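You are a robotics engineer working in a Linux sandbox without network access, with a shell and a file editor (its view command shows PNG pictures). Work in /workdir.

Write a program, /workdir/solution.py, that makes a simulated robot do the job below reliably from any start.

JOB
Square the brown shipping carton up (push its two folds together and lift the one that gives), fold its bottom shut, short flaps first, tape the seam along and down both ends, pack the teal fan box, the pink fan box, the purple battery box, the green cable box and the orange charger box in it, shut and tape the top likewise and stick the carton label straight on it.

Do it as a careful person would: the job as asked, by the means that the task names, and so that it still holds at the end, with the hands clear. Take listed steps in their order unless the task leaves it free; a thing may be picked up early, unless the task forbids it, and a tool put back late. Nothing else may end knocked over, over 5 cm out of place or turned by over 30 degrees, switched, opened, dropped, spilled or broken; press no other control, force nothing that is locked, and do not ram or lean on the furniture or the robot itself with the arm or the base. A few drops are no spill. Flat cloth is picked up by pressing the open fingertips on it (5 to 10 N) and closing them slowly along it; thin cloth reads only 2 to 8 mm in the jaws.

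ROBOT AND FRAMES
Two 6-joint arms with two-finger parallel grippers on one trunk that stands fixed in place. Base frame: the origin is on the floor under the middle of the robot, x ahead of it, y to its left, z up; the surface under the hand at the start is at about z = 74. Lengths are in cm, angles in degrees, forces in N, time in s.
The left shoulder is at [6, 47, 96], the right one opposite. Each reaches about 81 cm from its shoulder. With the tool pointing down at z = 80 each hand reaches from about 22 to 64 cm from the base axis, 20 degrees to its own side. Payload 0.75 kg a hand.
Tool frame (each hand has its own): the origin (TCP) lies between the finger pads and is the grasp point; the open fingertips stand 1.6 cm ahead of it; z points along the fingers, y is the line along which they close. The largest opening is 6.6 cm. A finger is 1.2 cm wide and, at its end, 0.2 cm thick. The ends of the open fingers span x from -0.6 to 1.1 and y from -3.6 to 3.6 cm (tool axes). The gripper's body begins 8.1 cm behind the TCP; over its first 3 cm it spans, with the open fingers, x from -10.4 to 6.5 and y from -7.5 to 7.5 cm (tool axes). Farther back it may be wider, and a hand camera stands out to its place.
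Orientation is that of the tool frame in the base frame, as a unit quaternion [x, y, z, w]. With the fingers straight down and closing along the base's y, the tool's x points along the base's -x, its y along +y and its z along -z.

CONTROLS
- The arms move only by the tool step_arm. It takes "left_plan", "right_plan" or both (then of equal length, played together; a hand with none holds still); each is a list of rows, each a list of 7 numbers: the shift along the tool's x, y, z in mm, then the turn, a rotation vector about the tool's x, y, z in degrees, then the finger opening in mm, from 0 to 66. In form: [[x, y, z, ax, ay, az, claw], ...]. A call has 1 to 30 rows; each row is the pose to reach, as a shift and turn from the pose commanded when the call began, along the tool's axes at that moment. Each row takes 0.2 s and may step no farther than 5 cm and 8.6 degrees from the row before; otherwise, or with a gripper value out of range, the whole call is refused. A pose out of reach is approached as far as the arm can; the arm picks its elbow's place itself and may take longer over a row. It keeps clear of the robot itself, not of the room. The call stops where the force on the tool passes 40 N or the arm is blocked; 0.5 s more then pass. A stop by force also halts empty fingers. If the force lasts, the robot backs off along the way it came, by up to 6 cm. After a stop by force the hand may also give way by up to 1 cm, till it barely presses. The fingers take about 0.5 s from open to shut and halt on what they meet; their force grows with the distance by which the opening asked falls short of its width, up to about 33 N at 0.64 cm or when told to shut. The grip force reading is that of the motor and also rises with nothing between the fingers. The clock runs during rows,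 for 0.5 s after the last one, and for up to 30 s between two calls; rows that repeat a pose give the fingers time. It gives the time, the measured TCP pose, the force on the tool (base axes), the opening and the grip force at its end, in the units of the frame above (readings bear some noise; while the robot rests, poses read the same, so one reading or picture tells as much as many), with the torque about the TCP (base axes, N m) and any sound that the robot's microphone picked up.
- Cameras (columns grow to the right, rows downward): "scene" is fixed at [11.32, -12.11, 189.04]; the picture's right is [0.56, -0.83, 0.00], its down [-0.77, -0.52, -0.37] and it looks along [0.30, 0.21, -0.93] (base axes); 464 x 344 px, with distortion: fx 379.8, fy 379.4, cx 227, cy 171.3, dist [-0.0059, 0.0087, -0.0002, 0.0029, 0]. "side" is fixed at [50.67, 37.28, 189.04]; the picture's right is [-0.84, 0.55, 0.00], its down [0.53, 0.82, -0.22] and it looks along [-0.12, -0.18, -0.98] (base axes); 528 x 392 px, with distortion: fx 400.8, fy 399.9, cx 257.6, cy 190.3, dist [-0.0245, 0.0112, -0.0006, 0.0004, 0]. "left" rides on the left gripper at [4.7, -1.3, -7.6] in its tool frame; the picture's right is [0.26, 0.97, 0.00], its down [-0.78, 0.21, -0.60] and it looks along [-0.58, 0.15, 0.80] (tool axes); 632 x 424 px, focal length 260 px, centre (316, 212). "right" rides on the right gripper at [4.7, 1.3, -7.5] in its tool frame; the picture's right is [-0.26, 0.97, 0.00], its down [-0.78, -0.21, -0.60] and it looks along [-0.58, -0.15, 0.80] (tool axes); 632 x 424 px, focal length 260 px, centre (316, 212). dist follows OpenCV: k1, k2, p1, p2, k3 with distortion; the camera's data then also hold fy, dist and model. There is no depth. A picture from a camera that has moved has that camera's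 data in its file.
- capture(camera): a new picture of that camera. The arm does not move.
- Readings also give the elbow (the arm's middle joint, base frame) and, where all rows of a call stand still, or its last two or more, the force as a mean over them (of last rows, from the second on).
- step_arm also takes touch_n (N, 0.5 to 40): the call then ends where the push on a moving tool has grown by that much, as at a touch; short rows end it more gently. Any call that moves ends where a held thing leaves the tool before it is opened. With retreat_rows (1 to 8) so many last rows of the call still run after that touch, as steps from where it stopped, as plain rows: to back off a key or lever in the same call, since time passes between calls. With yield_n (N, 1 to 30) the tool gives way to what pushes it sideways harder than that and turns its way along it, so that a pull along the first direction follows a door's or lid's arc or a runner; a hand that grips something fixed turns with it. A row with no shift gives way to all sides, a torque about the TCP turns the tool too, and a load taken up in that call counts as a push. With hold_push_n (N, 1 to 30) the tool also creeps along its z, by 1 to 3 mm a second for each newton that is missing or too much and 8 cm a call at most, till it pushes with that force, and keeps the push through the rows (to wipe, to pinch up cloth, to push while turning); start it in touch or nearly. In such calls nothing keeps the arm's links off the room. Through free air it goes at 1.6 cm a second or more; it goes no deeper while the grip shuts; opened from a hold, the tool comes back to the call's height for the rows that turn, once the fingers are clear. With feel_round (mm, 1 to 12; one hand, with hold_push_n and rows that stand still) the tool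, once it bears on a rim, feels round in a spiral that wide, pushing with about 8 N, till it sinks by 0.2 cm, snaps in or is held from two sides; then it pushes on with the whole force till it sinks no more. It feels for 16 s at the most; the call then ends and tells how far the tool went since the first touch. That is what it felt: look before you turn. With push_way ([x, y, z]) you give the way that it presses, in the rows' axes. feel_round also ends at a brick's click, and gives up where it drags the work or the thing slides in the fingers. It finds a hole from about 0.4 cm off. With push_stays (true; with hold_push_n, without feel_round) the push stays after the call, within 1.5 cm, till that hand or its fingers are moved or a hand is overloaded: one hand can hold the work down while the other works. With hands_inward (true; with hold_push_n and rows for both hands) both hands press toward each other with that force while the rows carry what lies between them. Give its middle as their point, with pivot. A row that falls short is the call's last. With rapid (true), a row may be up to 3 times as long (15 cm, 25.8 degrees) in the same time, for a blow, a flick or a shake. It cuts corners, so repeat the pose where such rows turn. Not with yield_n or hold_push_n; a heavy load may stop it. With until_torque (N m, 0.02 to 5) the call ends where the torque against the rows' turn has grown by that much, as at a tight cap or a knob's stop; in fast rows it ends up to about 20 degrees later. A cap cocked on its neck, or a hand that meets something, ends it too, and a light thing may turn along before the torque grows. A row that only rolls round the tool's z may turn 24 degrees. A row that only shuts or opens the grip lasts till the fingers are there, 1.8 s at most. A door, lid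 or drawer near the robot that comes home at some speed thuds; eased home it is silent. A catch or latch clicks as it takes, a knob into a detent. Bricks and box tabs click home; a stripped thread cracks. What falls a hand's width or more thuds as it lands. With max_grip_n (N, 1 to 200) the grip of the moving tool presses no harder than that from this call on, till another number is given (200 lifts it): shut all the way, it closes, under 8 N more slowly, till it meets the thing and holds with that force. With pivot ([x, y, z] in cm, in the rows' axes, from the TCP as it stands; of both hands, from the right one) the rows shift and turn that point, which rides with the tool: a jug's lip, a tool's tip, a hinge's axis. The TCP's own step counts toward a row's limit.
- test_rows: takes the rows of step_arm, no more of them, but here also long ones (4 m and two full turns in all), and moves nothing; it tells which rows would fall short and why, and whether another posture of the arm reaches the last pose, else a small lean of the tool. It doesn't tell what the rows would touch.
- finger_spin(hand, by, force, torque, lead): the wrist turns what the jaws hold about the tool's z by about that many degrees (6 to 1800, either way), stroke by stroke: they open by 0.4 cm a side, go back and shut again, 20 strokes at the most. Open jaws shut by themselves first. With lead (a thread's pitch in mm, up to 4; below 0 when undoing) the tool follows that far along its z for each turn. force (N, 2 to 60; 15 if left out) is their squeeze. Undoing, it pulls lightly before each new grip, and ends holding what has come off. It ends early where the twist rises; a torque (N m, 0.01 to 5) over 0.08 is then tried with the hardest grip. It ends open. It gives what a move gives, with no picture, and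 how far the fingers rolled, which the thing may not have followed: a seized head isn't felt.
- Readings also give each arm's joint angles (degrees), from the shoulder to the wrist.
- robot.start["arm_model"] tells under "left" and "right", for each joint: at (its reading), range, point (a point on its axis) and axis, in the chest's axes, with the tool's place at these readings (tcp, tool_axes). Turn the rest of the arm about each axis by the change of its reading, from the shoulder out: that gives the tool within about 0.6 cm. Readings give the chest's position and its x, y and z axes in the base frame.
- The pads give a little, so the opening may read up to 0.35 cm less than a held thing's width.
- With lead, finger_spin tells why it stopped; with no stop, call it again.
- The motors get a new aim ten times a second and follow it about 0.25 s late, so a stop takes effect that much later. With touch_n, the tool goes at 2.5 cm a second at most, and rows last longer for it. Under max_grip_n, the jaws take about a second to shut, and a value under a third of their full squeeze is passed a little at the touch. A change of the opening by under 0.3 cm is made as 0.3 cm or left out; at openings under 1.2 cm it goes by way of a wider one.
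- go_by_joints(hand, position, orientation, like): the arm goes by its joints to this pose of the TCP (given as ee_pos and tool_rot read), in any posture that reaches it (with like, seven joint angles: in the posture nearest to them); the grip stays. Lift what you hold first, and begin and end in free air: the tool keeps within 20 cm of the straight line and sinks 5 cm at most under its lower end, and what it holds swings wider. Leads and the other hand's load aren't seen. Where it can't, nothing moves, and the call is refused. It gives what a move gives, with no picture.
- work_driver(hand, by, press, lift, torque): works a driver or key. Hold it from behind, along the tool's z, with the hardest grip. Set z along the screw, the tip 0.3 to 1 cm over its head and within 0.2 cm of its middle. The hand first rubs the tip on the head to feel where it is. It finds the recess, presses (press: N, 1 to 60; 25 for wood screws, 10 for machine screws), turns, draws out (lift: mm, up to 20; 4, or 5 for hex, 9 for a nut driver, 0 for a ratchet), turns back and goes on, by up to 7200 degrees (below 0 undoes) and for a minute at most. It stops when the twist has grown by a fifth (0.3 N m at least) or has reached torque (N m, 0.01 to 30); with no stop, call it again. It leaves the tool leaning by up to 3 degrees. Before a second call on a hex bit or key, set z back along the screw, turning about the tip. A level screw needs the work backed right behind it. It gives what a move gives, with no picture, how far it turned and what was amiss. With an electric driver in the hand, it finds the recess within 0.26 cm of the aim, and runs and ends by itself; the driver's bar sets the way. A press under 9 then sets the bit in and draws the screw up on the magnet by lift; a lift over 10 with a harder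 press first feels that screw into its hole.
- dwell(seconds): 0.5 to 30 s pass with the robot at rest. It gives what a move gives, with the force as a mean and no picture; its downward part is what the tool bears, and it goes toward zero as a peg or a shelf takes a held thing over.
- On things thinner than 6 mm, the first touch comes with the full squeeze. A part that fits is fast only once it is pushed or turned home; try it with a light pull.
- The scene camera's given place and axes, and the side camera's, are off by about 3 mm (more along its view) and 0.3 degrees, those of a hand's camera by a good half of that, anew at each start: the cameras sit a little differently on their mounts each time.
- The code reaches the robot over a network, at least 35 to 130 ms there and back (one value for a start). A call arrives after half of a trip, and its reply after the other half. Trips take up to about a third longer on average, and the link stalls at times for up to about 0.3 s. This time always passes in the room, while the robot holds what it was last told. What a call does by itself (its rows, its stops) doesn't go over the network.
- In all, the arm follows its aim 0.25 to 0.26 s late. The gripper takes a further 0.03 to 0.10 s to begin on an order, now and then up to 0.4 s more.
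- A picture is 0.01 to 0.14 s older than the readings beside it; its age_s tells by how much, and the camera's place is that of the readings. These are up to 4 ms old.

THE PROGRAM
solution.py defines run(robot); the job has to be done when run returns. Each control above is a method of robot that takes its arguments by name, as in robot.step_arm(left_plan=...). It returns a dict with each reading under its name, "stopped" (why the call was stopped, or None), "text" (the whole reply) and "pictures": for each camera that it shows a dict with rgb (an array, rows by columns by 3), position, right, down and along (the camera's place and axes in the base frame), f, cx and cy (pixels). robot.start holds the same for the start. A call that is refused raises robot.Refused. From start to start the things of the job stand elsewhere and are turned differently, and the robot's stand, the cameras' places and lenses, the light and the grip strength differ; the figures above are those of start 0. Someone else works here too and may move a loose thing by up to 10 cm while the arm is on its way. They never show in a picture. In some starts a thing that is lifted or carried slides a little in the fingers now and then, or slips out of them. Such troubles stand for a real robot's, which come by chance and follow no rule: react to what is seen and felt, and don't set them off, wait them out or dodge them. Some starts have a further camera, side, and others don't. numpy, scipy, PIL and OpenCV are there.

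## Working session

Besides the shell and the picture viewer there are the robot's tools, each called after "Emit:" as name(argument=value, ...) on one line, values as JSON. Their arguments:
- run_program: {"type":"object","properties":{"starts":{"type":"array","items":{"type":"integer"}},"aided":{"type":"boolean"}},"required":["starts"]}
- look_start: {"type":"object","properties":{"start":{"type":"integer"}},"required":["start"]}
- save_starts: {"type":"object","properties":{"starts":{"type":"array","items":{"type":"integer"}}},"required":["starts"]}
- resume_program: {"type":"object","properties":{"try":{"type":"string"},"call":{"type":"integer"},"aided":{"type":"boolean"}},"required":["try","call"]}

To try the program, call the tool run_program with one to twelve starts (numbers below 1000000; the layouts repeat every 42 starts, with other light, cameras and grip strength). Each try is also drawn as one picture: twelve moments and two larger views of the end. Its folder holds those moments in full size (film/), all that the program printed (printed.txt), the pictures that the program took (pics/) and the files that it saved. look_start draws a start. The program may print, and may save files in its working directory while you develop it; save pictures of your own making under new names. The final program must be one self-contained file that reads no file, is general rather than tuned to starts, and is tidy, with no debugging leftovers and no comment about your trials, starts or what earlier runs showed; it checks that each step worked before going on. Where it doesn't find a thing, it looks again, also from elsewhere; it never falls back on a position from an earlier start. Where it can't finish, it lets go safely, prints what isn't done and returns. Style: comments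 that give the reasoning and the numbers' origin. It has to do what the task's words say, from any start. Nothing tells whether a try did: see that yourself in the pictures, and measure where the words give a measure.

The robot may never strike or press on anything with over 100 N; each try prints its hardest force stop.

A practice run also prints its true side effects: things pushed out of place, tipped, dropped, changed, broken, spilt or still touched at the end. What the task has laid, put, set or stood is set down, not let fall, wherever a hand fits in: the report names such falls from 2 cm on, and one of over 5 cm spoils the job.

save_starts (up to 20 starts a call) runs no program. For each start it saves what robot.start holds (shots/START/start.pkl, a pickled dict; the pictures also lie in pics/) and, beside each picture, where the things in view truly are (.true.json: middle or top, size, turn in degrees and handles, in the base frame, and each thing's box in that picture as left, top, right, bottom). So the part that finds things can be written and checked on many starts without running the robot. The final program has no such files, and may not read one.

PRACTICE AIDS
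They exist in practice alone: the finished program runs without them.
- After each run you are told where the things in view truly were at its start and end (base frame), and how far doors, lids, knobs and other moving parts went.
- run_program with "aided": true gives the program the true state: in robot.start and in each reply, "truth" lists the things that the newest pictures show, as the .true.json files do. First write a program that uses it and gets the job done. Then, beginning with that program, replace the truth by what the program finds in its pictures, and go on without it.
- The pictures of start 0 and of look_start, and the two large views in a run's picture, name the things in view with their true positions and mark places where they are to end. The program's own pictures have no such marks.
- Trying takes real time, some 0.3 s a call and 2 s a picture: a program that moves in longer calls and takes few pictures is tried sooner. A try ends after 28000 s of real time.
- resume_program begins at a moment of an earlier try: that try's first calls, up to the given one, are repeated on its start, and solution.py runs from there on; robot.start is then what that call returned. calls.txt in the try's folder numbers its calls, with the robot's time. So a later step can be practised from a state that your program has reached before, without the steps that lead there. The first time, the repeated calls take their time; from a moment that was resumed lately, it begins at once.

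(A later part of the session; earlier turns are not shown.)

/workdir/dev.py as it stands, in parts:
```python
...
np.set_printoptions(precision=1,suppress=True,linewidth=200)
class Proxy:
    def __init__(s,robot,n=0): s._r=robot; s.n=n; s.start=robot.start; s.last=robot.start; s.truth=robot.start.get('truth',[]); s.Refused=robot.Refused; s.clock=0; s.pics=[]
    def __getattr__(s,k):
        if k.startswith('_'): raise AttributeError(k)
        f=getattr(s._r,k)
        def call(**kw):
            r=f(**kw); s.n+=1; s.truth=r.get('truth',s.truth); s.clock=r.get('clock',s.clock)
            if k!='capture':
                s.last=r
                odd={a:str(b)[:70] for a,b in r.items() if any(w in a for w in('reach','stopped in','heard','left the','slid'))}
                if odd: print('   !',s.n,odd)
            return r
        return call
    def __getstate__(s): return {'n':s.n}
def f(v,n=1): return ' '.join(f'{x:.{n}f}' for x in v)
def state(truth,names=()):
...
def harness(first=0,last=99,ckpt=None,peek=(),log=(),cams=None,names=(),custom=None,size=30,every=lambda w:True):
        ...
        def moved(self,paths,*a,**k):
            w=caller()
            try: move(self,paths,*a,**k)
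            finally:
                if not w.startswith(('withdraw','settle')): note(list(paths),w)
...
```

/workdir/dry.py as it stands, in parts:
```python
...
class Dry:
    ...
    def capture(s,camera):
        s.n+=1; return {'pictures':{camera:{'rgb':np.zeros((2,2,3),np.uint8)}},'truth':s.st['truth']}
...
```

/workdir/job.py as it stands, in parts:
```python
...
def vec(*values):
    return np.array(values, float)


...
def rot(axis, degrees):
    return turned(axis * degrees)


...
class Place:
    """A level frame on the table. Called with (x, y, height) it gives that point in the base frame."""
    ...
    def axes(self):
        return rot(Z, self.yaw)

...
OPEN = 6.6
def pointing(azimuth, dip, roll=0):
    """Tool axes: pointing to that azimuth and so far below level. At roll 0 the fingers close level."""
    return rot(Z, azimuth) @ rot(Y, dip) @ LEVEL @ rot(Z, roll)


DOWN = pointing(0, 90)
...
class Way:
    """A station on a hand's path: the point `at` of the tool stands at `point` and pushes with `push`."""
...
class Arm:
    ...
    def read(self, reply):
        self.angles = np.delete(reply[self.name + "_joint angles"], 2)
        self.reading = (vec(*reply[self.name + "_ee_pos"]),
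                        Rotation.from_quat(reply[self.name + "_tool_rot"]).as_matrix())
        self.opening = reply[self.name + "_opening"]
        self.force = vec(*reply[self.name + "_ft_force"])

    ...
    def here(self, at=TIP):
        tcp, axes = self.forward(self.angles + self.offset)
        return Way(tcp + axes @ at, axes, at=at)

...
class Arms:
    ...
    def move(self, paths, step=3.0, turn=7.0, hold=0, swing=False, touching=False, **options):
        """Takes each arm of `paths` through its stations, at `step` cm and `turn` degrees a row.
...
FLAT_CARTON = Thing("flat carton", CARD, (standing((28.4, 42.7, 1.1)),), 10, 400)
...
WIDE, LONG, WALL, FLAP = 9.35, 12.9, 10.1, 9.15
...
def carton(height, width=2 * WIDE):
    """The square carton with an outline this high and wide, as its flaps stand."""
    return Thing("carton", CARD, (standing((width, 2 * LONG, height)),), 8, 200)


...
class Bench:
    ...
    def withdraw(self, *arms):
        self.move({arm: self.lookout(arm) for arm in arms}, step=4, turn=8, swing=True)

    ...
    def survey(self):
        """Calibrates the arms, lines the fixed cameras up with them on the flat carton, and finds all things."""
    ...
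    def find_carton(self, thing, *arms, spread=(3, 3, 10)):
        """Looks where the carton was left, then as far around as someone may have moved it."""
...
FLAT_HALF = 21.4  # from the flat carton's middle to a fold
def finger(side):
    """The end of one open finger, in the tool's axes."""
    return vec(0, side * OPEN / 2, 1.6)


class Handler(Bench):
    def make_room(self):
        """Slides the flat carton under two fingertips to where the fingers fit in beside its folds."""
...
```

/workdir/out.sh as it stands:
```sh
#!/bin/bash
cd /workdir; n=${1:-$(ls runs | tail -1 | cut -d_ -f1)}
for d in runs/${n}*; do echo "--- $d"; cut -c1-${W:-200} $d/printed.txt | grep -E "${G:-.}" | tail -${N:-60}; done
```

View /workdir/runs/063_start0/peek0.png

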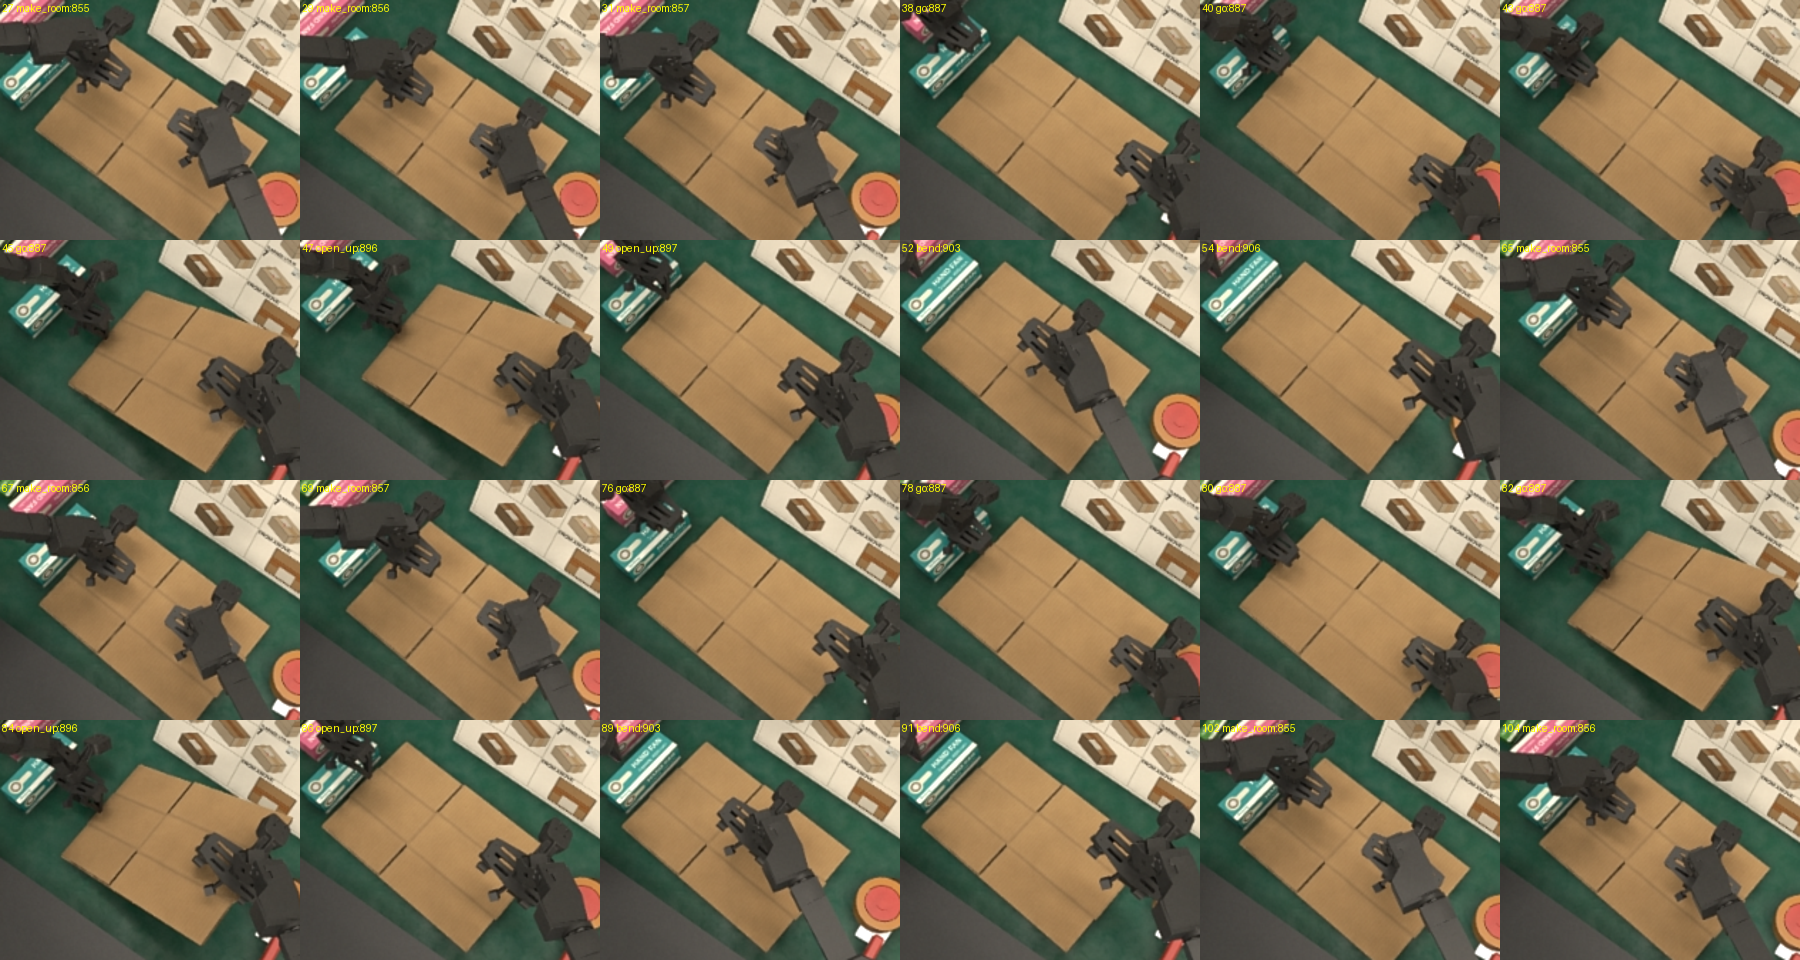

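```bash
cd /workdir; python3 - <<'P'
s=open('dev.py').read()
s=s.replace("class Proxy:","""import builtins
def print(*a,**k):
    with open('log.txt','a') as fh: builtins.print(*a,file=fh,**k)
job.print=print
class Proxy:""")
open('dev.py','w').write(s)
P
sed -i 's/printed.txt/log.txt/' out.sh
cat > solution.py <<'P'
import sys
sys.path.insert(0,'/workdir')
from dev import *
def test(J,P):
    J.make_room(); L,R=J.both
    floor=J.carton.moved(0,FLAT_HALF-LONG)
    def ways(tl,tr,push,off=0,h=0,shut=False):
        a=Way(floor(0,LONG+.2+off,h),floor.axes@rot(X,-tl)@DOWN,0,floor.axes@vec(0,-push,-2*(push>0)))
        b=Way(floor(0,LONG-2*FLAT_HALF-off,h+.2),floor.axes@rot(X,tr)@DOWN,OPEN,floor.axes@vec(0,push,0),finger(-1))
        return {L:a,R:b}
    J.move(ways(20,16,0,1.2,14),swing=True); J.move(ways(20,16,0,1.2,3)); J.move(ways(20,16,0,1.2,0),step=.8,touching=True)
    for tr in (14,9):
        for tl in (8,14,20,26,32):
            out=[]
            J.move(ways(tl,tr,2),step=.5)
            for F in (10,15,20,25):
                J.move(ways(tl,tr,F),step=.5,hold=1); s1=[t['now'] for t in P.truth if t['name'].endswith(('left wall','right wall'))]
                if F==25: P.capture(camera='side'); out+=[f(L.force,0),f(R.force,0),f([L.here().point[2],R.here(finger(-1)).point[2]],2),state(P.truth)]
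                out.append(s1[:1])
            print(tl,tr,out)
run=harness(first=1,ckpt='063',custom=test)
P
```

```text
(no output)
```

Emit:
resume_program(try="063_start0", call=25, aided=true)

```text
start 0: the program ran to its end; ended at 47 s after 11 calls; force stops 1, the hardest at 45 N; side effects: none; picture: runs/064_start0/film.png
truly, at the start (base frame, cm): brown shipping carton middle [40.9, 17.8, 74.2], turned -93.0 degrees; teal fan box middle [38.7, 37.8, 77.3], turned -7.0 degrees; brown shipping carton inside top [36.4, 18.0, 83.3], turned -93.0 degrees; pink fan box middle [48.0, 48.9, 77.3], turned 175.0 degrees; purple battery box middle [23.4, 54.9, 75.2], turned -101.0 degrees; green cable box middle [45.5, 59.1, 75.2], turned 5.0 degrees; orange charger box middle [31.3, 58.6, 75.7], turned -82.0 degrees; carton label middle [45.5, -39.3, 81.5], turned -68.0 degrees; brown shipping carton back bottom flap middle [30.4, 0.3, 75.2], turned to 0.0 degrees (shut 90.0, open 0.0); brown shipping carton back wall middle [40.0, -0.2, 75.2], turned to 178.0 degrees (shut 90.0, open 0.0); brown shipping carton front bottom flap middle [31.3, 18.2, 74.2], turned to 0.0 degrees (shut 90.0, open 0.0); brown shipping carton left bottom flap middle [31.8, 21.7, 74.9], turned to 0.0 degrees (shut 90.0, open 0.0); brown shipping carton back top flap middle [49.6, -0.7, 75.2], turned to 0.0 degrees (shut 90.0, open 0.0); brown shipping carton left wall middle [41.1, 21.3, 74.9], turned to 2.0 degrees (shut 90.0, open 0.0); brown shipping carton front top flap middle [50.5, 17.3, 74.2], turned to 0.0 degrees (shut 90.0, open 0.0); red tape gun middle [39.1, -21.9, 76.9], turned 2.0 degrees
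truly, at the end (base frame, cm): teal fan box middle [39.1, 37.9, 77.3], turned -7.0 degrees; brown shipping carton inside top [33.4, 18.4, 83.3], turned -94.0 degrees; pink fan box middle [48.0, 48.9, 77.3], turned 175.0 degrees; purple battery box middle [23.4, 54.9, 75.2], turned -101.0 degrees; green cable box middle [45.5, 59.1, 75.2], turned 5.0 degrees; orange charger box middle [31.3, 58.6, 75.7], turned -82.0 degrees; carton label middle [45.5, -39.3, 81.5], turned -68.0 degrees; brown shipping carton left wall middle [38.0, 21.7, 74.9], turned to 2.0 degrees (shut 90.0, open 0.0); brown shipping carton back wall middle [36.6, 0.2, 75.2], turned to 178.0 degrees (shut 90.0, open 0.0); red tape gun middle [39.1, -21.9, 76.9], turned 2.0 degrees; brown shipping carton left top flap middle [47.3, 21.0, 74.9], turned to 0.0 degrees (shut 90.0, open 0.0); brown shipping carton left bottom flap middle [28.8, 22.3, 74.9], turned to 0.0 degrees (shut 90.0, open 0.0); brown shipping carton back top flap middle [46.2, -0.4, 75.2], turned to 0.0 degrees (shut 90.0, open 0.0); brown shipping carton back bottom flap middle [27.0, 0.8, 75.2], turned to 0.0 degrees (shut 90.0, open 0.0); brown shipping carton front top flap middle [47.4, 17.5, 74.2], turned to 0.0 degrees (shut 90.0, open 0.0); brown shipping carton front bottom flap middle [28.2, 18.8, 74.2], turned to 0.0 degrees (shut 90.0, open 0.0)
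truly, parts that move: brown shipping carton back bottom flap turns from 90 (shut) to 0 (open) degrees: 0 at the start, 0 to 0 on the way, 0 at the end; brown shipping carton back wall turns from 90 (shut) to 0 (open) degrees: 178 at the start, 178 to 178 on the way, 178 at the end; brown shipping carton front bottom flap turns from 90 (shut) to 0 (open) degrees: 0 at the start, 0 to 0 on the way, 0 at the end; brown shipping carton left bottom flap turns from 90 (shut) to 0 (open) degrees: 0 at the start, 0 to 0 on the way, 0 at the end; brown shipping carton back top flap turns from 90 (shut) to 0 (open) degrees: 0 at the start, 0 to 0 on the way, 0 at the end; brown shipping carton left wall turns from 90 (shut) to 0 (open) degrees: 2 at the start, 2 to 2 on the way, 2 at the end; brown shipping carton front top flap turns from 90 (shut) to 0 (open) degrees: 0 at the start, 0 to 0 on the way, 0 at the end; brown shipping carton left top flap turns from 90 (shut) to 0 (open) degrees: 0 at the start, 0 to 0 on the way, 0 at the end
```

```bash
cd /workdir; ./out.sh
```

```text
--- runs/064_start0
   ! 36 {'stopped in row 4 (left hand)': 'the force on the tool passed its limit at 45 N (the readings are from '}
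FAILED in 1 call 36 Trouble('the arm was stopped: stopped in row 4 (left hand): the force on the tool passed its limit at 45 N (the readings are from after the stop); the commanded pose is now the mea
```

```bash
cd /workdir; cat > solution.py <<'P'
import sys
sys.path.insert(0,'/workdir')
from dev import *
def test(J,P):
    J.make_room(); L,R=J.both
    floor=J.carton.moved(0,FLAT_HALF-LONG)
    def ways(tl,tr,push,off=0,h=0,shut=False):
        a=Way(floor(0,LONG+.6+off,h),floor.axes@pointing(-90,90-tl),4,floor.axes@vec(0,-push,-2*(push>0)))
        b=Way(floor(0,LONG-2*FLAT_HALF-off,h+.2),floor.axes@rot(X,tr)@DOWN,OPEN,floor.axes@vec(0,push,0),finger(-1))
        return {L:a,R:b}
    J.move(ways(6,16,0,1.0,14),swing=True); J.move(ways(6,16,0,1.0,3)); J.move(ways(6,16,0,1.0,0),step=.8,touching=True)
    for tr in (16,12,8):
        for tl in (0,6,12,16):
            out=[]
            J.move(ways(tl,tr,2),step=.5)
            for F in (10,15,20,25):
                J.move(ways(tl,tr,F),step=.5,hold=1); s1=[t['now'] for t in P.truth if t['name'].endswith(('left wall','right wall'))]
                if F==25: P.capture(camera='side'); out+=[f(L.force,0),f(R.force,0),f([L.here().point[2],R.here(finger(-1)).point[2]],2),state(P.truth)]
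                out.append(s1[:1])
            print(tl,tr,out)
run=harness(first=1,ckpt='063',custom=test)
P
```

```text
(no output)
```

Emit:
resume_program(try="063_start0", call=25, aided=true)

```text
start 0: the program ran to its end; ended at 126 s after 83 calls; force stops 0; side effects: set carton is still touched; set carton right is still touched; set carton left is still touched; set fan is still touched; picture: runs/065_start0/film.png
truly, at the start (base frame, cm): brown shipping carton middle [40.9, 17.8, 74.2], turned -93.0 degrees; teal fan box middle [38.7, 37.8, 77.3], turned -7.0 degrees; brown shipping carton inside top [36.4, 18.0, 83.3], turned -93.0 degrees; pink fan box middle [48.0, 48.9, 77.3], turned 175.0 degrees; purple battery box middle [23.4, 54.9, 75.2], turned -101.0 degrees; green cable box middle [45.5, 59.1, 75.2], turned 5.0 degrees; orange charger box middle [31.3, 58.6, 75.7], turned -82.0 degrees; carton label middle [45.5, -39.3, 81.5], turned -68.0 degrees; brown shipping carton back bottom flap middle [30.4, 0.3, 75.2], turned to 0.0 degrees (shut 90.0, open 0.0); brown shipping carton back wall middle [40.0, -0.2, 75.2], turned to 178.0 degrees (shut 90.0, open 0.0); brown shipping carton front bottom flap middle [31.3, 18.2, 74.2], turned to 0.0 degrees (shut 90.0, open 0.0); brown shipping carton left bottom flap middle [31.8, 21.7, 74.9], turned to 0.0 degrees (shut 90.0, open 0.0); brown shipping carton back top flap middle [49.6, -0.7, 75.2], turned to 0.0 degrees (shut 90.0, open 0.0); brown shipping carton left wall middle [41.1, 21.3, 74.9], turned to 2.0 degrees (shut 90.0, open 0.0); brown shipping carton front top flap middle [50.5, 17.3, 74.2], turned to 0.0 degrees (shut 90.0, open 0.0); red tape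 gun middle [39.1, -21.9, 76.9], turned 2.0 degrees
truly, at the end (base frame, cm): teal fan box middle [38.8, 38.6, 77.3], turned -3.0 degrees; brown shipping carton inside top [34.1, 18.5, 83.4], turned -92.0 degrees; pink fan box middle [48.0, 48.9, 77.3], turned 175.0 degrees; purple battery box middle [23.4, 54.9, 75.2], turned -101.0 degrees; green cable box middle [45.5, 59.1, 75.2], turned 5.0 degrees; orange charger box middle [31.3, 58.6, 75.7], turned -82.0 degrees; carton label middle [45.5, -39.3, 81.5], turned -68.0 degrees; brown shipping carton back wall middle [37.8, 0.4, 75.3], turned to 177.6 degrees (shut 90.0, open 0.0); brown shipping carton left wall middle [38.7, 21.8, 75.0], turned to 2.4 degrees (shut 90.0, open 0.0); brown shipping carton back bottom flap middle [28.2, 0.8, 75.3], turned to 0.0 degrees (shut 90.0, open 0.0); brown shipping carton left bottom flap middle [29.5, 22.2, 75.0], turned to -0.0 degrees (shut 90.0, open 0.0); red tape gun middle [39.1, -21.9, 76.9], turned 2.0 degrees; brown shipping carton left top flap middle [47.9, 21.5, 75.0], turned to 0.0 degrees (shut 90.0, open 0.0); brown shipping carton back top flap middle [47.4, 0.0, 75.3], turned to 0.0 degrees (shut 90.0, open 0.0); brown shipping carton front bottom flap middle [28.9, 18.7, 74.2], turned to 0.3 degrees (shut 90.0, open 0.0); brown shipping carton front top flap middle [48.2, 17.9, 74.3], turned to 0.3 degrees (shut 90.0, open 0.0)
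truly, parts that move: brown shipping carton back bottom flap turns from 90 (shut) to 0 (open) degrees: 0 at the start, 0 to 0 on the way, 0 at the end; brown shipping carton back wall turns from 90 (shut) to 0 (open) degrees: 178 at the start, 177.6 to 178 on the way, 177.6 at the end; brown shipping carton front bottom flap turns from 90 (shut) to 0 (open) degrees: 0 at the start, 0 to 0.3 on the way, 0.3 at the end; brown shipping carton left bottom flap turns from 90 (shut) to 0 (open) degrees: 0 at the start, -0.1 to 0 on the way, -0 at the end; brown shipping carton back top flap turns from 90 (shut) to 0 (open) degrees: 0 at the start, 0 to 0 on the way, 0 at the end; brown shipping carton left wall turns from 90 (shut) to 0 (open) degrees: 2 at the start, 2 to 2.4 on the way, 2.4 at the end; brown shipping carton front top flap turns from 90 (shut) to 0 (open) degrees: 0 at the start, 0 to 0.3 on the way, 0.3 at the end; brown shipping carton left top flap turns from 90 (shut) to 0 (open) degrees: 0 at the start, 0 to 0 on the way, 0 at the end
```

```bash
cd /workdir; ./out.sh
```

```text
--- runs/065_start0
0 16 [[2.0], [2.0], [2.0], '0 28 -3', '-2 -27 -2', '73.86 74.37', 'lw2', [2.0]]
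6 16 [[2.0], [2.0], [2.0], '1 28 -2', '-1 -26 -2', '73.84 74.33', 'lw2', [2.4]]
12 16 [[2.0], [2.0], [2.2], '4 26 -4', '-2 -28 -1', '73.93 74.32', 'lw2', [2.4]]
16 16 [[2.0], [2.0], [2.0], '4 25 -2', '-2 -27 -2', '73.97 74.33', 'lw2', [2.4]]
0 12 [[2.0], [2.0], [2.0], '1 28 -2', '-2 -27 -1', '74.02 74.33', 'lw2', [2.0]]
6 12 [[2.0], [2.0], [2.0], '0 27 -2', '0 -25 -2', '74.03 74.29', 'lw2', [2.0]]
12 12 [[2.0], [2.0], [2.0], '4 26 -1', '-1 -26 -2', '73.98 74.33', 'lw2', [2.0]]
16 12 [[2.0], [2.0], [2.0], '2 26 -2', '-2 -27 -2', '74.00 74.29', 'lw2', [2.3]]
0 8 [[2.0], [2.0], [2.0], '1 27 -1', '1 -25 -2', '74.02 74.37', 'lw2', [2.0]]
6 8 [[2.0], [2.0], [2.0], '-0 27 -1', '-2 -26 -1', '74.02 74.33', 'lw2', [2.0]]
12 8 [[2.0], [2.0], [2.0], '3 25 -3', '-4 -28 -1', '73.98 74.21', 'lw2', [2.0]]
16 8 [[2.0], [2.0], [2.0], '2 26 -3', '-3 -29 -2', '73.97 74.33', 'lw2', [2.4]]
```

```bash
cd /workdir; cat > solution.py <<'P'
import sys
sys.path.insert(0,'/workdir')
from dev import *
def test(J,P):
    J.make_room(); L,R=J.both
    floor=J.carton.moved(0,FLAT_HALF-LONG-1)
    def ways(mode,tl,tr,push,lift=0,off=0,h=0):
        if mode=='side': a=Way(floor(0,LONG+.6+off,h),floor.axes@pointing(-90,90-tl),4,floor.axes@vec(0,-push,-2*(push>0)))
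        if mode=='shut': a=Way(floor(0,LONG+.2+off,h),floor.axes@rot(X,-tl)@DOWN,0,floor.axes@vec(0,-push,-2*(push>0)))
        if mode=='pad': a=Way(floor(0,LONG+off,h),floor.axes@rot(X,-tl)@DOWN,OPEN,floor.axes@vec(0,-push,-2*(push>0)),finger(1))
        b=Way(floor(0,LONG-2*FLAT_HALF-off,h+.2+lift),floor.axes@rot(X,tr)@DOWN,OPEN,floor.axes@vec(0,push,0),finger(-1))
        return {L:a,R:b}
    for mode,tls in (('side',(0,6,12,16)),('pad',(10,14)),('shut',(14,))):
        J.move(ways(mode,tls[0],16,0,0,1.0,14),swing=True); J.move(ways(mode,tls[0],16,0,0,1.0,3)); J.move(ways(mode,tls[0],16,0,0,1.3,0),step=.8,touching=True)
        for tr in (16,11):
            for tl in tls:
                out=[]
                for F in (10,16,24):
                    J.move(ways(mode,tl,tr,2),step=.7)
                    J.move(ways(mode,tl,tr,F),step=.7)
                    J.move(ways(mode,tl,tr,F,1.6),step=.4,hold=1); out+=[t['now'] for t in P.truth if t['name'].endswith(('left wall','right wall'))][:1]
                    J.move(ways(mode,tl,tr,F,0),step=.7)
                print(mode,tl,tr,out)
        J.move(ways(mode,tl,tr,0,0,1,0)); J.move(ways(mode,tl,tr,0,0,1,14))
run=harness(first=1,ckpt='063',custom=test)
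P
```

```text
(no output)
```

Emit:
resume_program(try="063_start0", call=25, aided=true)

```text
start 0: the program ran to its end; ended at 299 s after 191 calls; force stops 0; side effects: none; picture: runs/066_start0/film.png
truly, at the start (base frame, cm): brown shipping carton middle [40.9, 17.8, 74.2], turned -93.0 degrees; teal fan box middle [38.7, 37.8, 77.3], turned -7.0 degrees; brown shipping carton inside top [36.4, 18.0, 83.3], turned -93.0 degrees; pink fan box middle [48.0, 48.9, 77.3], turned 175.0 degrees; purple battery box middle [23.4, 54.9, 75.2], turned -101.0 degrees; green cable box middle [45.5, 59.1, 75.2], turned 5.0 degrees; orange charger box middle [31.3, 58.6, 75.7], turned -82.0 degrees; carton label middle [45.5, -39.3, 81.5], turned -68.0 degrees; brown shipping carton back bottom flap middle [30.4, 0.3, 75.2], turned to 0.0 degrees (shut 90.0, open 0.0); brown shipping carton back wall middle [40.0, -0.2, 75.2], turned to 178.0 degrees (shut 90.0, open 0.0); brown shipping carton front bottom flap middle [31.3, 18.2, 74.2], turned to 0.0 degrees (shut 90.0, open 0.0); brown shipping carton left bottom flap middle [31.8, 21.7, 74.9], turned to 0.0 degrees (shut 90.0, open 0.0); brown shipping carton back top flap middle [49.6, -0.7, 75.2], turned to 0.0 degrees (shut 90.0, open 0.0); brown shipping carton left wall middle [41.1, 21.3, 74.9], turned to 2.0 degrees (shut 90.0, open 0.0); brown shipping carton front top flap middle [50.5, 17.3, 74.2], turned to 0.0 degrees (shut 90.0, open 0.0); red tape gun middle [39.1, -21.9, 76.9], turned 2.0 degrees
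truly, at the end (base frame, cm): teal fan box middle [38.9, 38.6, 77.3], turned -4.0 degrees; brown shipping carton inside top [35.8, 17.1, 83.3], turned -93.0 degrees; pink fan box middle [48.0, 48.9, 77.3], turned 175.0 degrees; purple battery box middle [23.4, 54.9, 75.2], turned -101.0 degrees; green cable box middle [45.5, 59.1, 75.2], turned 5.0 degrees; orange charger box middle [31.3, 58.6, 75.7], turned -82.0 degrees; carton label middle [45.5, -39.3, 81.5], turned -68.0 degrees; red tape gun middle [39.1, -21.9, 76.9], turned 2.0 degrees; brown shipping carton left wall middle [40.5, 20.4, 74.9], turned to 2.0 degrees (shut 90.0, open 0.0); brown shipping carton back wall middle [39.4, -1.1, 75.2], turned to 178.0 degrees (shut 90.0, open 0.0); brown shipping carton left bottom flap middle [31.2, 20.9, 74.9], turned to 0.0 degrees (shut 90.0, open 0.0); brown shipping carton back bottom flap middle [29.8, -0.6, 75.2], turned to 0.0 degrees (shut 90.0, open 0.0); brown shipping carton left top flap middle [49.7, 20.0, 74.9], turned to 0.0 degrees (shut 90.0, open 0.0); brown shipping carton front bottom flap middle [30.7, 17.4, 74.2], turned to 0.2 degrees (shut 90.0, open 0.0); brown shipping carton back top flap middle [49.0, -1.5, 75.2], turned to 0.0 degrees (shut 90.0, open 0.0); brown shipping carton front top flap middle [49.9, 16.4, 74.2], turned to 0.3 degrees (shut 90.0, open 0.0)
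truly, parts that move: brown shipping carton back bottom flap turns from 90 (shut) to 0 (open) degrees: 0 at the start, 0 to 0 on the way, 0 at the end; brown shipping carton back wall turns from 90 (shut) to 0 (open) degrees: 178 at the start, 174 to 178 on the way, 178 at the end; brown shipping carton front bottom flap turns from 90 (shut) to 0 (open) degrees: 0 at the start, 0 to 0.2 on the way, 0.2 at the end; brown shipping carton left bottom flap turns from 90 (shut) to 0 (open) degrees: 0 at the start, 0 to 0 on the way, 0 at the end; brown shipping carton back top flap turns from 90 (shut) to 0 (open) degrees: 0 at the start, 0 to 0 on the way, 0 at the end; brown shipping carton left wall turns from 90 (shut) to 0 (open) degrees: 2 at the start, 2 to 6 on the way, 2 at the end; brown shipping carton front top flap turns from 90 (shut) to 0 (open) degrees: 0 at the start, 0 to 0.3 on the way, 0.3 at the end; brown shipping carton left top flap turns from 90 (shut) to 0 (open) degrees: 0 at the start, 0 to 0 on the way, 0 at the end
```

```bash
cd /workdir; ./out.sh
```

```text
--- runs/066_start0
side 0 16 [2.0, 2.0, 2.0]
side 6 16 [2.0, 2.0, 2.0]
side 12 16 [2.0, 2.0, 6.0]
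side 16 16 [2.0, 2.0, 5.6]
side 0 11 [2.0, 2.0, 2.0]
side 6 11 [2.0, 2.0, 2.0]
side 12 11 [2.0, 2.0, 2.1]
side 16 11 [2.0, 2.0, 5.2]
pad 10 16 [2.0, 2.0, 2.0]
pad 14 16 [2.0, 2.0, 2.0]
pad 10 11 [2.0, 2.0, 2.0]
pad 14 11 [2.0, 2.0, 2.0]
shut 14 16 [2.0, 2.0, 2.0]
shut 14 11 [2.0, 2.0, 2.0]
```

```bash
cd /workdir; cat > solution.py <<'P'
import sys
sys.path.insert(0,'/workdir')
from dev import *
def test(J,P):
    J.survey(); L,R=J.both
    now=J.carton; goal=Place(33,3,0)
    tip=lambda arm,place,height,push=0:Way(place(0,13*arm.side,height),DOWN,0,-push*Z)
    J.move({a:tip(a,now,12) for a in J.both},swing=True); J.move({a:[tip(a,now,3),tip(a,now,1,5),tip(a,goal,1,5),tip(a,goal,12)] for a in J.both},step=1)
    J.withdraw(L,R); J.carton=goal; J.find_carton(FLAT_CARTON,L,R); print(J.carton,P.n)
    mv=J.move; J.move=None; pickle.dump(J,open('ck1.pkl','wb')); J.move=mv
    c=J.carton
    def way(arm,mode,t,push,h,off=0):
        s=arm.side; F=c.axes@vec(0,-s*push,-2*(push>0 and s>0)); y=FLAT_HALF+off
        if mode=='side': return Way(c(0,s*(y+.6),h),c.axes@pointing(-90*s,90-t),4,F)
        if mode=='shut': return Way(c(0,s*(y+.2),h),c.axes@rot(X,-s*t)@DOWN,0,F)
        if mode=='pad': return Way(c(0,s*y,h),c.axes@rot(X,-s*t)@DOWN,OPEN,F,finger(s))
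    th=lambda:([t['now'] for t in P.truth if t['name'].endswith(('left wall','right wall'))]+[180-t['now'] for t in P.truth if t['name'].endswith('back wall')])[0]
    def trial(l,r):
        J.move({L:[way(L,*l,0,3,1.2),way(L,*l,0,0,1.2)],R:[way(R,*r,0,3,1.2),way(R,*r,0,0.1,1.2)]},touching=True)
        J.move({L:[way(L,*l,2,0),way(L,*l,8,0)],R:[way(R,*r,2,0.1),way(R,*r,8,0.1)]},step=.7)
        up=1.6 if r[0]=='pad' else 0.2; out=[]
        for F in (8,12,16,20,24,28):
            J.move({L:way(L,*l,F,0),R:way(R,*r,F,up)},step=.5,hold=1); out.append(round(th(),1))
            if th()>4: break
        print(l,r,out)
        J.move({L:[way(L,*l,4,0),way(L,*l,0,0,1.2),way(L,*l,0,3,1.2)],R:[way(R,*r,4,0),way(R,*r,0,0,1.2),way(R,*r,0,3,1.2)]},touching=True)
    J.move({L:way(L,'side',12,0,12,1),R:way(R,'pad',16,0,12,1)},swing=True)
    for l in (('side',13),('side',17),('side',22),('side',30),('shut',20),('shut',30),('pad',22)): trial(l,('pad',18))
    for r in (('pad',26),('pad',34),('shut',10),('shut',19),('shut',28),('side',4),('side',12),('side',22)): trial(('side',17),r)
run=harness(custom=test)
P
```

```text
(no output)
```

Emit:
run_program(starts=[13], aided=true)

```text
start 13: the program ran to its end; ended at 81 s after 62 calls; force stops 1, the hardest at 55 N; side effects: none; picture: runs/067_start13/film.png
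truly, at the start (base frame, cm): brown shipping carton middle [31.7, 21.4, 74.2], turned -85.0 degrees; teal fan box middle [54.3, 35.9, 77.3], turned 176.0 degrees; brown shipping carton inside top [27.3, 21.0, 83.3], turned -85.0 degrees; pink fan box middle [52.5, 50.7, 77.3], turned -108.0 degrees; purple battery box middle [24.6, 47.3, 75.2], turned 79.0 degrees; green cable box middle [35.6, 38.8, 75.2], turned -166.0 degrees; orange charger box middle [32.9, 48.0, 75.7], turned -128.0 degrees; carton label middle [59.6, -34.6, 81.5], turned -96.0 degrees; brown shipping carton back wall middle [33.1, 3.4, 75.2], turned to 178.0 degrees (shut 90.0, open 0.0); brown shipping carton back bottom flap middle [23.5, 2.7, 75.2], turned to 0.0 degrees (shut 90.0, open 0.0); brown shipping carton right wall middle [33.4, -0.1, 74.5], turned to 2.0 degrees (shut 90.0, open 0.0); brown shipping carton right bottom flap middle [24.2, -0.8, 74.5], turned to -0.0 degrees (shut 90.0, open 0.0); brown shipping carton back top flap middle [42.7, 4.2, 75.2], turned to 0.0 degrees (shut 90.0, open 0.0); brown shipping carton right top flap middle [42.6, 0.7, 74.5], turned to -0.0 degrees (shut 90.0, open 0.0); brown shipping carton front bottom flap middle [22.1, 20.6, 74.2], turned to 0.0 degrees (shut 90.0, open 0.0); brown shipping carton left wall middle [31.4, 24.9, 74.9], turned to 2.0 degrees (shut 90.0, open 0.0)
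truly, at the end (base frame, cm): teal fan box middle [54.7, 35.8, 77.3], turned 178.0 degrees; brown shipping carton inside top [28.8, 13.2, 83.3], turned -88.0 degrees; pink fan box middle [52.5, 50.7, 77.3], turned -108.0 degrees; purple battery box middle [24.6, 47.3, 75.2], turned 79.0 degrees; green cable box middle [35.6, 38.8, 75.2], turned -166.0 degrees; orange charger box middle [32.9, 48.0, 75.7], turned -128.0 degrees; carton label middle [59.6, -34.6, 81.5], turned -96.0 degrees; brown shipping carton left wall middle [33.2, 16.9, 74.9], turned to 2.0 degrees (shut 90.0, open 0.0); brown shipping carton back wall middle [33.8, -4.6, 75.2], turned to 178.0 degrees (shut 90.0, open 0.0); brown shipping carton right bottom flap middle [24.7, -8.4, 74.5], turned to 0.3 degrees (shut 90.0, open 0.0); brown shipping carton right top flap middle [43.1, -7.8, 74.5], turned to -0.0 degrees (shut 90.0, open 0.0); red tape gun middle [39.1, -28.4, 76.9], turned 11.0 degrees; brown shipping carton back bottom flap middle [24.2, -4.9, 75.2], turned to 0.0 degrees (shut 90.0, open 0.0); brown shipping carton left bottom flap middle [23.9, 16.6, 74.9], turned to -0.1 degrees (shut 90.0, open 0.0); brown shipping carton left top flap middle [42.4, 17.2, 74.9], turned to -0.0 degrees (shut 90.0, open 0.0); brown shipping carton back top flap middle [43.4, -4.3, 75.2], turned to 0.0 degrees (shut 90.0, open 0.0)
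truly, parts that move: brown shipping carton back wall turns from 90 (shut) to 0 (open) degrees: 178 at the start, 174.2 to 178 on the way, 178 at the end; brown shipping carton back bottom flap turns from 90 (shut) to 0 (open) degrees: 0 at the start, 0 to 0 on the way, 0 at the end; brown shipping carton right wall turns from 90 (shut) to 0 (open) degrees: 2 at the start, 2 to 5.8 on the way, 2 at the end; brown shipping carton right bottom flap turns from 90 (shut) to 0 (open) degrees: -0 at the start, -0 to 0.3 on the way, 0.3 at the end; brown shipping carton back top flap turns from 90 (shut) to 0 (open) degrees: 0 at the start, 0 to 0 on the way, 0 at the end; brown shipping carton right top flap turns from 90 (shut) to 0 (open) degrees: -0 at the start, -0 to -0 on the way, -0 at the end; brown shipping carton front bottom flap turns from 90 (shut) to 0 (open) degrees: 0 at the start, 0 to 0 on the way, 0 at the end; brown shipping carton left wall turns from 90 (shut) to 0 (open) degrees: 2 at the start, 2 to 5.8 on the way, 2 at the end
```

```bash
cd /workdir; ./out.sh
```

```text
--- runs/067_start13
Place(x=np.float64(33.09617832199311), y=np.float64(3.751918142882115), yaw=np.float64(0.38656371212429974)) 33
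('side', 13) ('pad', 18) [2.0, 2.0, 2.0, 2.0, 2.0, 2.0]
('side', 17) ('pad', 18) [2.0, 2.0, 2.0, 2.0, 5.8]
('side', 22) ('pad', 18) [2.0, 2.0, 2.0, 2.0, 2.0, 2.0]
   ! 62 {'stopped in row 2 (left hand)': 'the force on the tool passed its limit at 55 N (the readings are from '}
FAILED in 0 call 62 Trouble('the arm was stopped: stopped in row 2 (left hand): the force on the tool passed its limit at 55 N (the readings are from after the stop); the commanded pose is now the mea
```

```bash
cd /workdir; python3 - <<'P'
s=open('solution.py').read()
a=s.index("    J.survey()"); b=s.index("    c=J.carton\n")
s=s[:a]+"    L,R=J.both\n"+s[b:]
s=s.replace("up=1.6 if r[0]=='pad' else 0.2","up=1.6").replace("(8,12,16,20,24,28)","(12,16,20,24,28)")
a=s.index("    for l in (('side',13)")
s=s[:a]+"""    for r in (('shut',12),('shut',5),('shut',18),('shut',26),('side',5),('side',12),('pad',28)):
        for l in (('shut',12),('shut',20),('side',16)): trial(l,r)
run=harness(first=1,ckpt='067',custom=test)
"""
s=s.replace("        J.move({L:[way(L,*l,0,3,1.2),","        J.move({L:way(L,*l,0,4,1.2),R:way(R,*r,0,4,1.2)},swing=True)\n        J.move({L:[way(L,*l,0,3,1.2),")
open('solution.py','w').write(s)
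P
```

```text
(no output)
```

Emit:
resume_program(try="067_start13", call=33, aided=true)

```text
start 13: the program ran to its end; ended at 157 s after 76 calls; force stops 1, the hardest at 40 N; side effects: set carton left bottom is still touched; picture: runs/068_start13/film.png
truly, at the start (base frame, cm): brown shipping carton middle [31.7, 21.4, 74.2], turned -85.0 degrees; teal fan box middle [54.3, 35.9, 77.3], turned 176.0 degrees; brown shipping carton inside top [27.3, 21.0, 83.3], turned -85.0 degrees; pink fan box middle [52.5, 50.7, 77.3], turned -108.0 degrees; purple battery box middle [24.6, 47.3, 75.2], turned 79.0 degrees; green cable box middle [35.6, 38.8, 75.2], turned -166.0 degrees; orange charger box middle [32.9, 48.0, 75.7], turned -128.0 degrees; carton label middle [59.6, -34.6, 81.5], turned -96.0 degrees; brown shipping carton back wall middle [33.1, 3.4, 75.2], turned to 178.0 degrees (shut 90.0, open 0.0); brown shipping carton back bottom flap middle [23.5, 2.7, 75.2], turned to 0.0 degrees (shut 90.0, open 0.0); brown shipping carton right wall middle [33.4, -0.1, 74.5], turned to 2.0 degrees (shut 90.0, open 0.0); brown shipping carton right bottom flap middle [24.2, -0.8, 74.5], turned to -0.0 degrees (shut 90.0, open 0.0); brown shipping carton back top flap middle [42.7, 4.2, 75.2], turned to 0.0 degrees (shut 90.0, open 0.0); brown shipping carton right top flap middle [42.6, 0.7, 74.5], turned to -0.0 degrees (shut 90.0, open 0.0); brown shipping carton front bottom flap middle [22.1, 20.6, 74.2], turned to 0.0 degrees (shut 90.0, open 0.0); brown shipping carton left wall middle [31.4, 24.9, 74.9], turned to 2.0 degrees (shut 90.0, open 0.0)
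truly, at the end (base frame, cm): brown shipping carton middle [37.6, 20.9, 74.2], turned -89.0 degrees; teal fan box middle [54.8, 36.0, 77.3], turned 177.0 degrees; brown shipping carton inside top [33.1, 20.8, 83.3], turned -89.0 degrees; pink fan box middle [52.5, 50.7, 77.3], turned -108.0 degrees; purple battery box middle [24.6, 47.3, 75.2], turned 79.0 degrees; green cable box middle [35.6, 38.8, 75.2], turned -166.0 degrees; orange charger box middle [32.9, 48.0, 75.7], turned -128.0 degrees; carton label middle [59.6, -34.6, 81.5], turned -96.0 degrees; brown shipping carton left bottom flap middle [28.3, 24.3, 74.8], turned to 0.3 degrees (shut 90.0, open 0.0); brown shipping carton left wall middle [37.5, 24.4, 74.9], turned to 2.0 degrees (shut 90.0, open 0.0); brown shipping carton front bottom flap middle [27.9, 20.8, 74.2], turned to 0.0 degrees (shut 90.0, open 0.0); red tape gun middle [39.1, -28.4, 76.9], turned 11.0 degrees; brown shipping carton left top flap middle [46.8, 24.5, 74.9], turned to -0.0 degrees (shut 90.0, open 0.0); brown shipping carton front top flap middle [47.2, 20.9, 74.2], turned to 0.2 degrees (shut 90.0, open 0.0); brown shipping carton right wall middle [37.8, -0.7, 74.5], turned to 2.0 degrees (shut 90.0, open 0.0); brown shipping carton right bottom flap middle [28.5, -0.7, 74.5], turned to 0.1 degrees (shut 90.0, open 0.0)
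truly, parts that move: brown shipping carton back wall turns from 90 (shut) to 0 (open) degrees: 178 at the start, 173.9 to 178 on the way, 178 at the end; brown shipping carton back bottom flap turns from 90 (shut) to 0 (open) degrees: 0 at the start, 0 to 0.1 on the way, 0.1 at the end; brown shipping carton right wall turns from 90 (shut) to 0 (open) degrees: 2 at the start, 2 to 6.1 on the way, 2 at the end; brown shipping carton right bottom flap turns from 90 (shut) to 0 (open) degrees: -0 at the start, -0 to 0.2 on the way, 0.1 at the end; brown shipping carton back top flap turns from 90 (shut) to 0 (open) degrees: 0 at the start, 0 to 0 on the way, 0 at the end; brown shipping carton right top flap turns from 90 (shut) to 0 (open) degrees: -0 at the start, -0 to -0 on the way, 0 at the end; brown shipping carton front bottom flap turns from 90 (shut) to 0 (open) degrees: 0 at the start, 0 to 0.3 on the way, 0 at the end; brown shipping carton left wall turns from 90 (shut) to 0 (open) degrees: 2 at the start, 2 to 6.1 on the way, 2 at the end
```

```bash
cd /workdir; ./out.sh
```

```text
--- runs/068_start13
('shut', 12) ('shut', 12) [2.0, 5.7]
('shut', 20) ('shut', 12) [2.0, 6.1]
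('side', 16) ('shut', 12) [2.0, 5.8]
('shut', 12) ('shut', 5) [2.6, 5.8]
('shut', 20) ('shut', 5) [5.6]
('side', 16) ('shut', 5) [2.0, 5.7]
('shut', 12) ('shut', 18) [2.0, 5.9]
('shut', 20) ('shut', 18) [5.4]
('side', 16) ('shut', 18) [2.0, 2.0, 2.0, 2.0, 2.0]
('shut', 12) ('shut', 26) [2.0, 2.0, 2.0, 2.0, 2.0]
('shut', 20) ('shut', 26) [2.0, 2.0, 2.0, 2.0, 2.0]
   ! 109 {'stopped in row 2 (left hand)': 'the force on the tool passed its limit at 40 N (the readings are from '}
FAILED in 1 call 109 Trouble('the arm was stopped: stopped in row 2 (left hand): the force on the tool passed its limit at 40 N (the readings are from after the stop); the commanded pose is now the me
```

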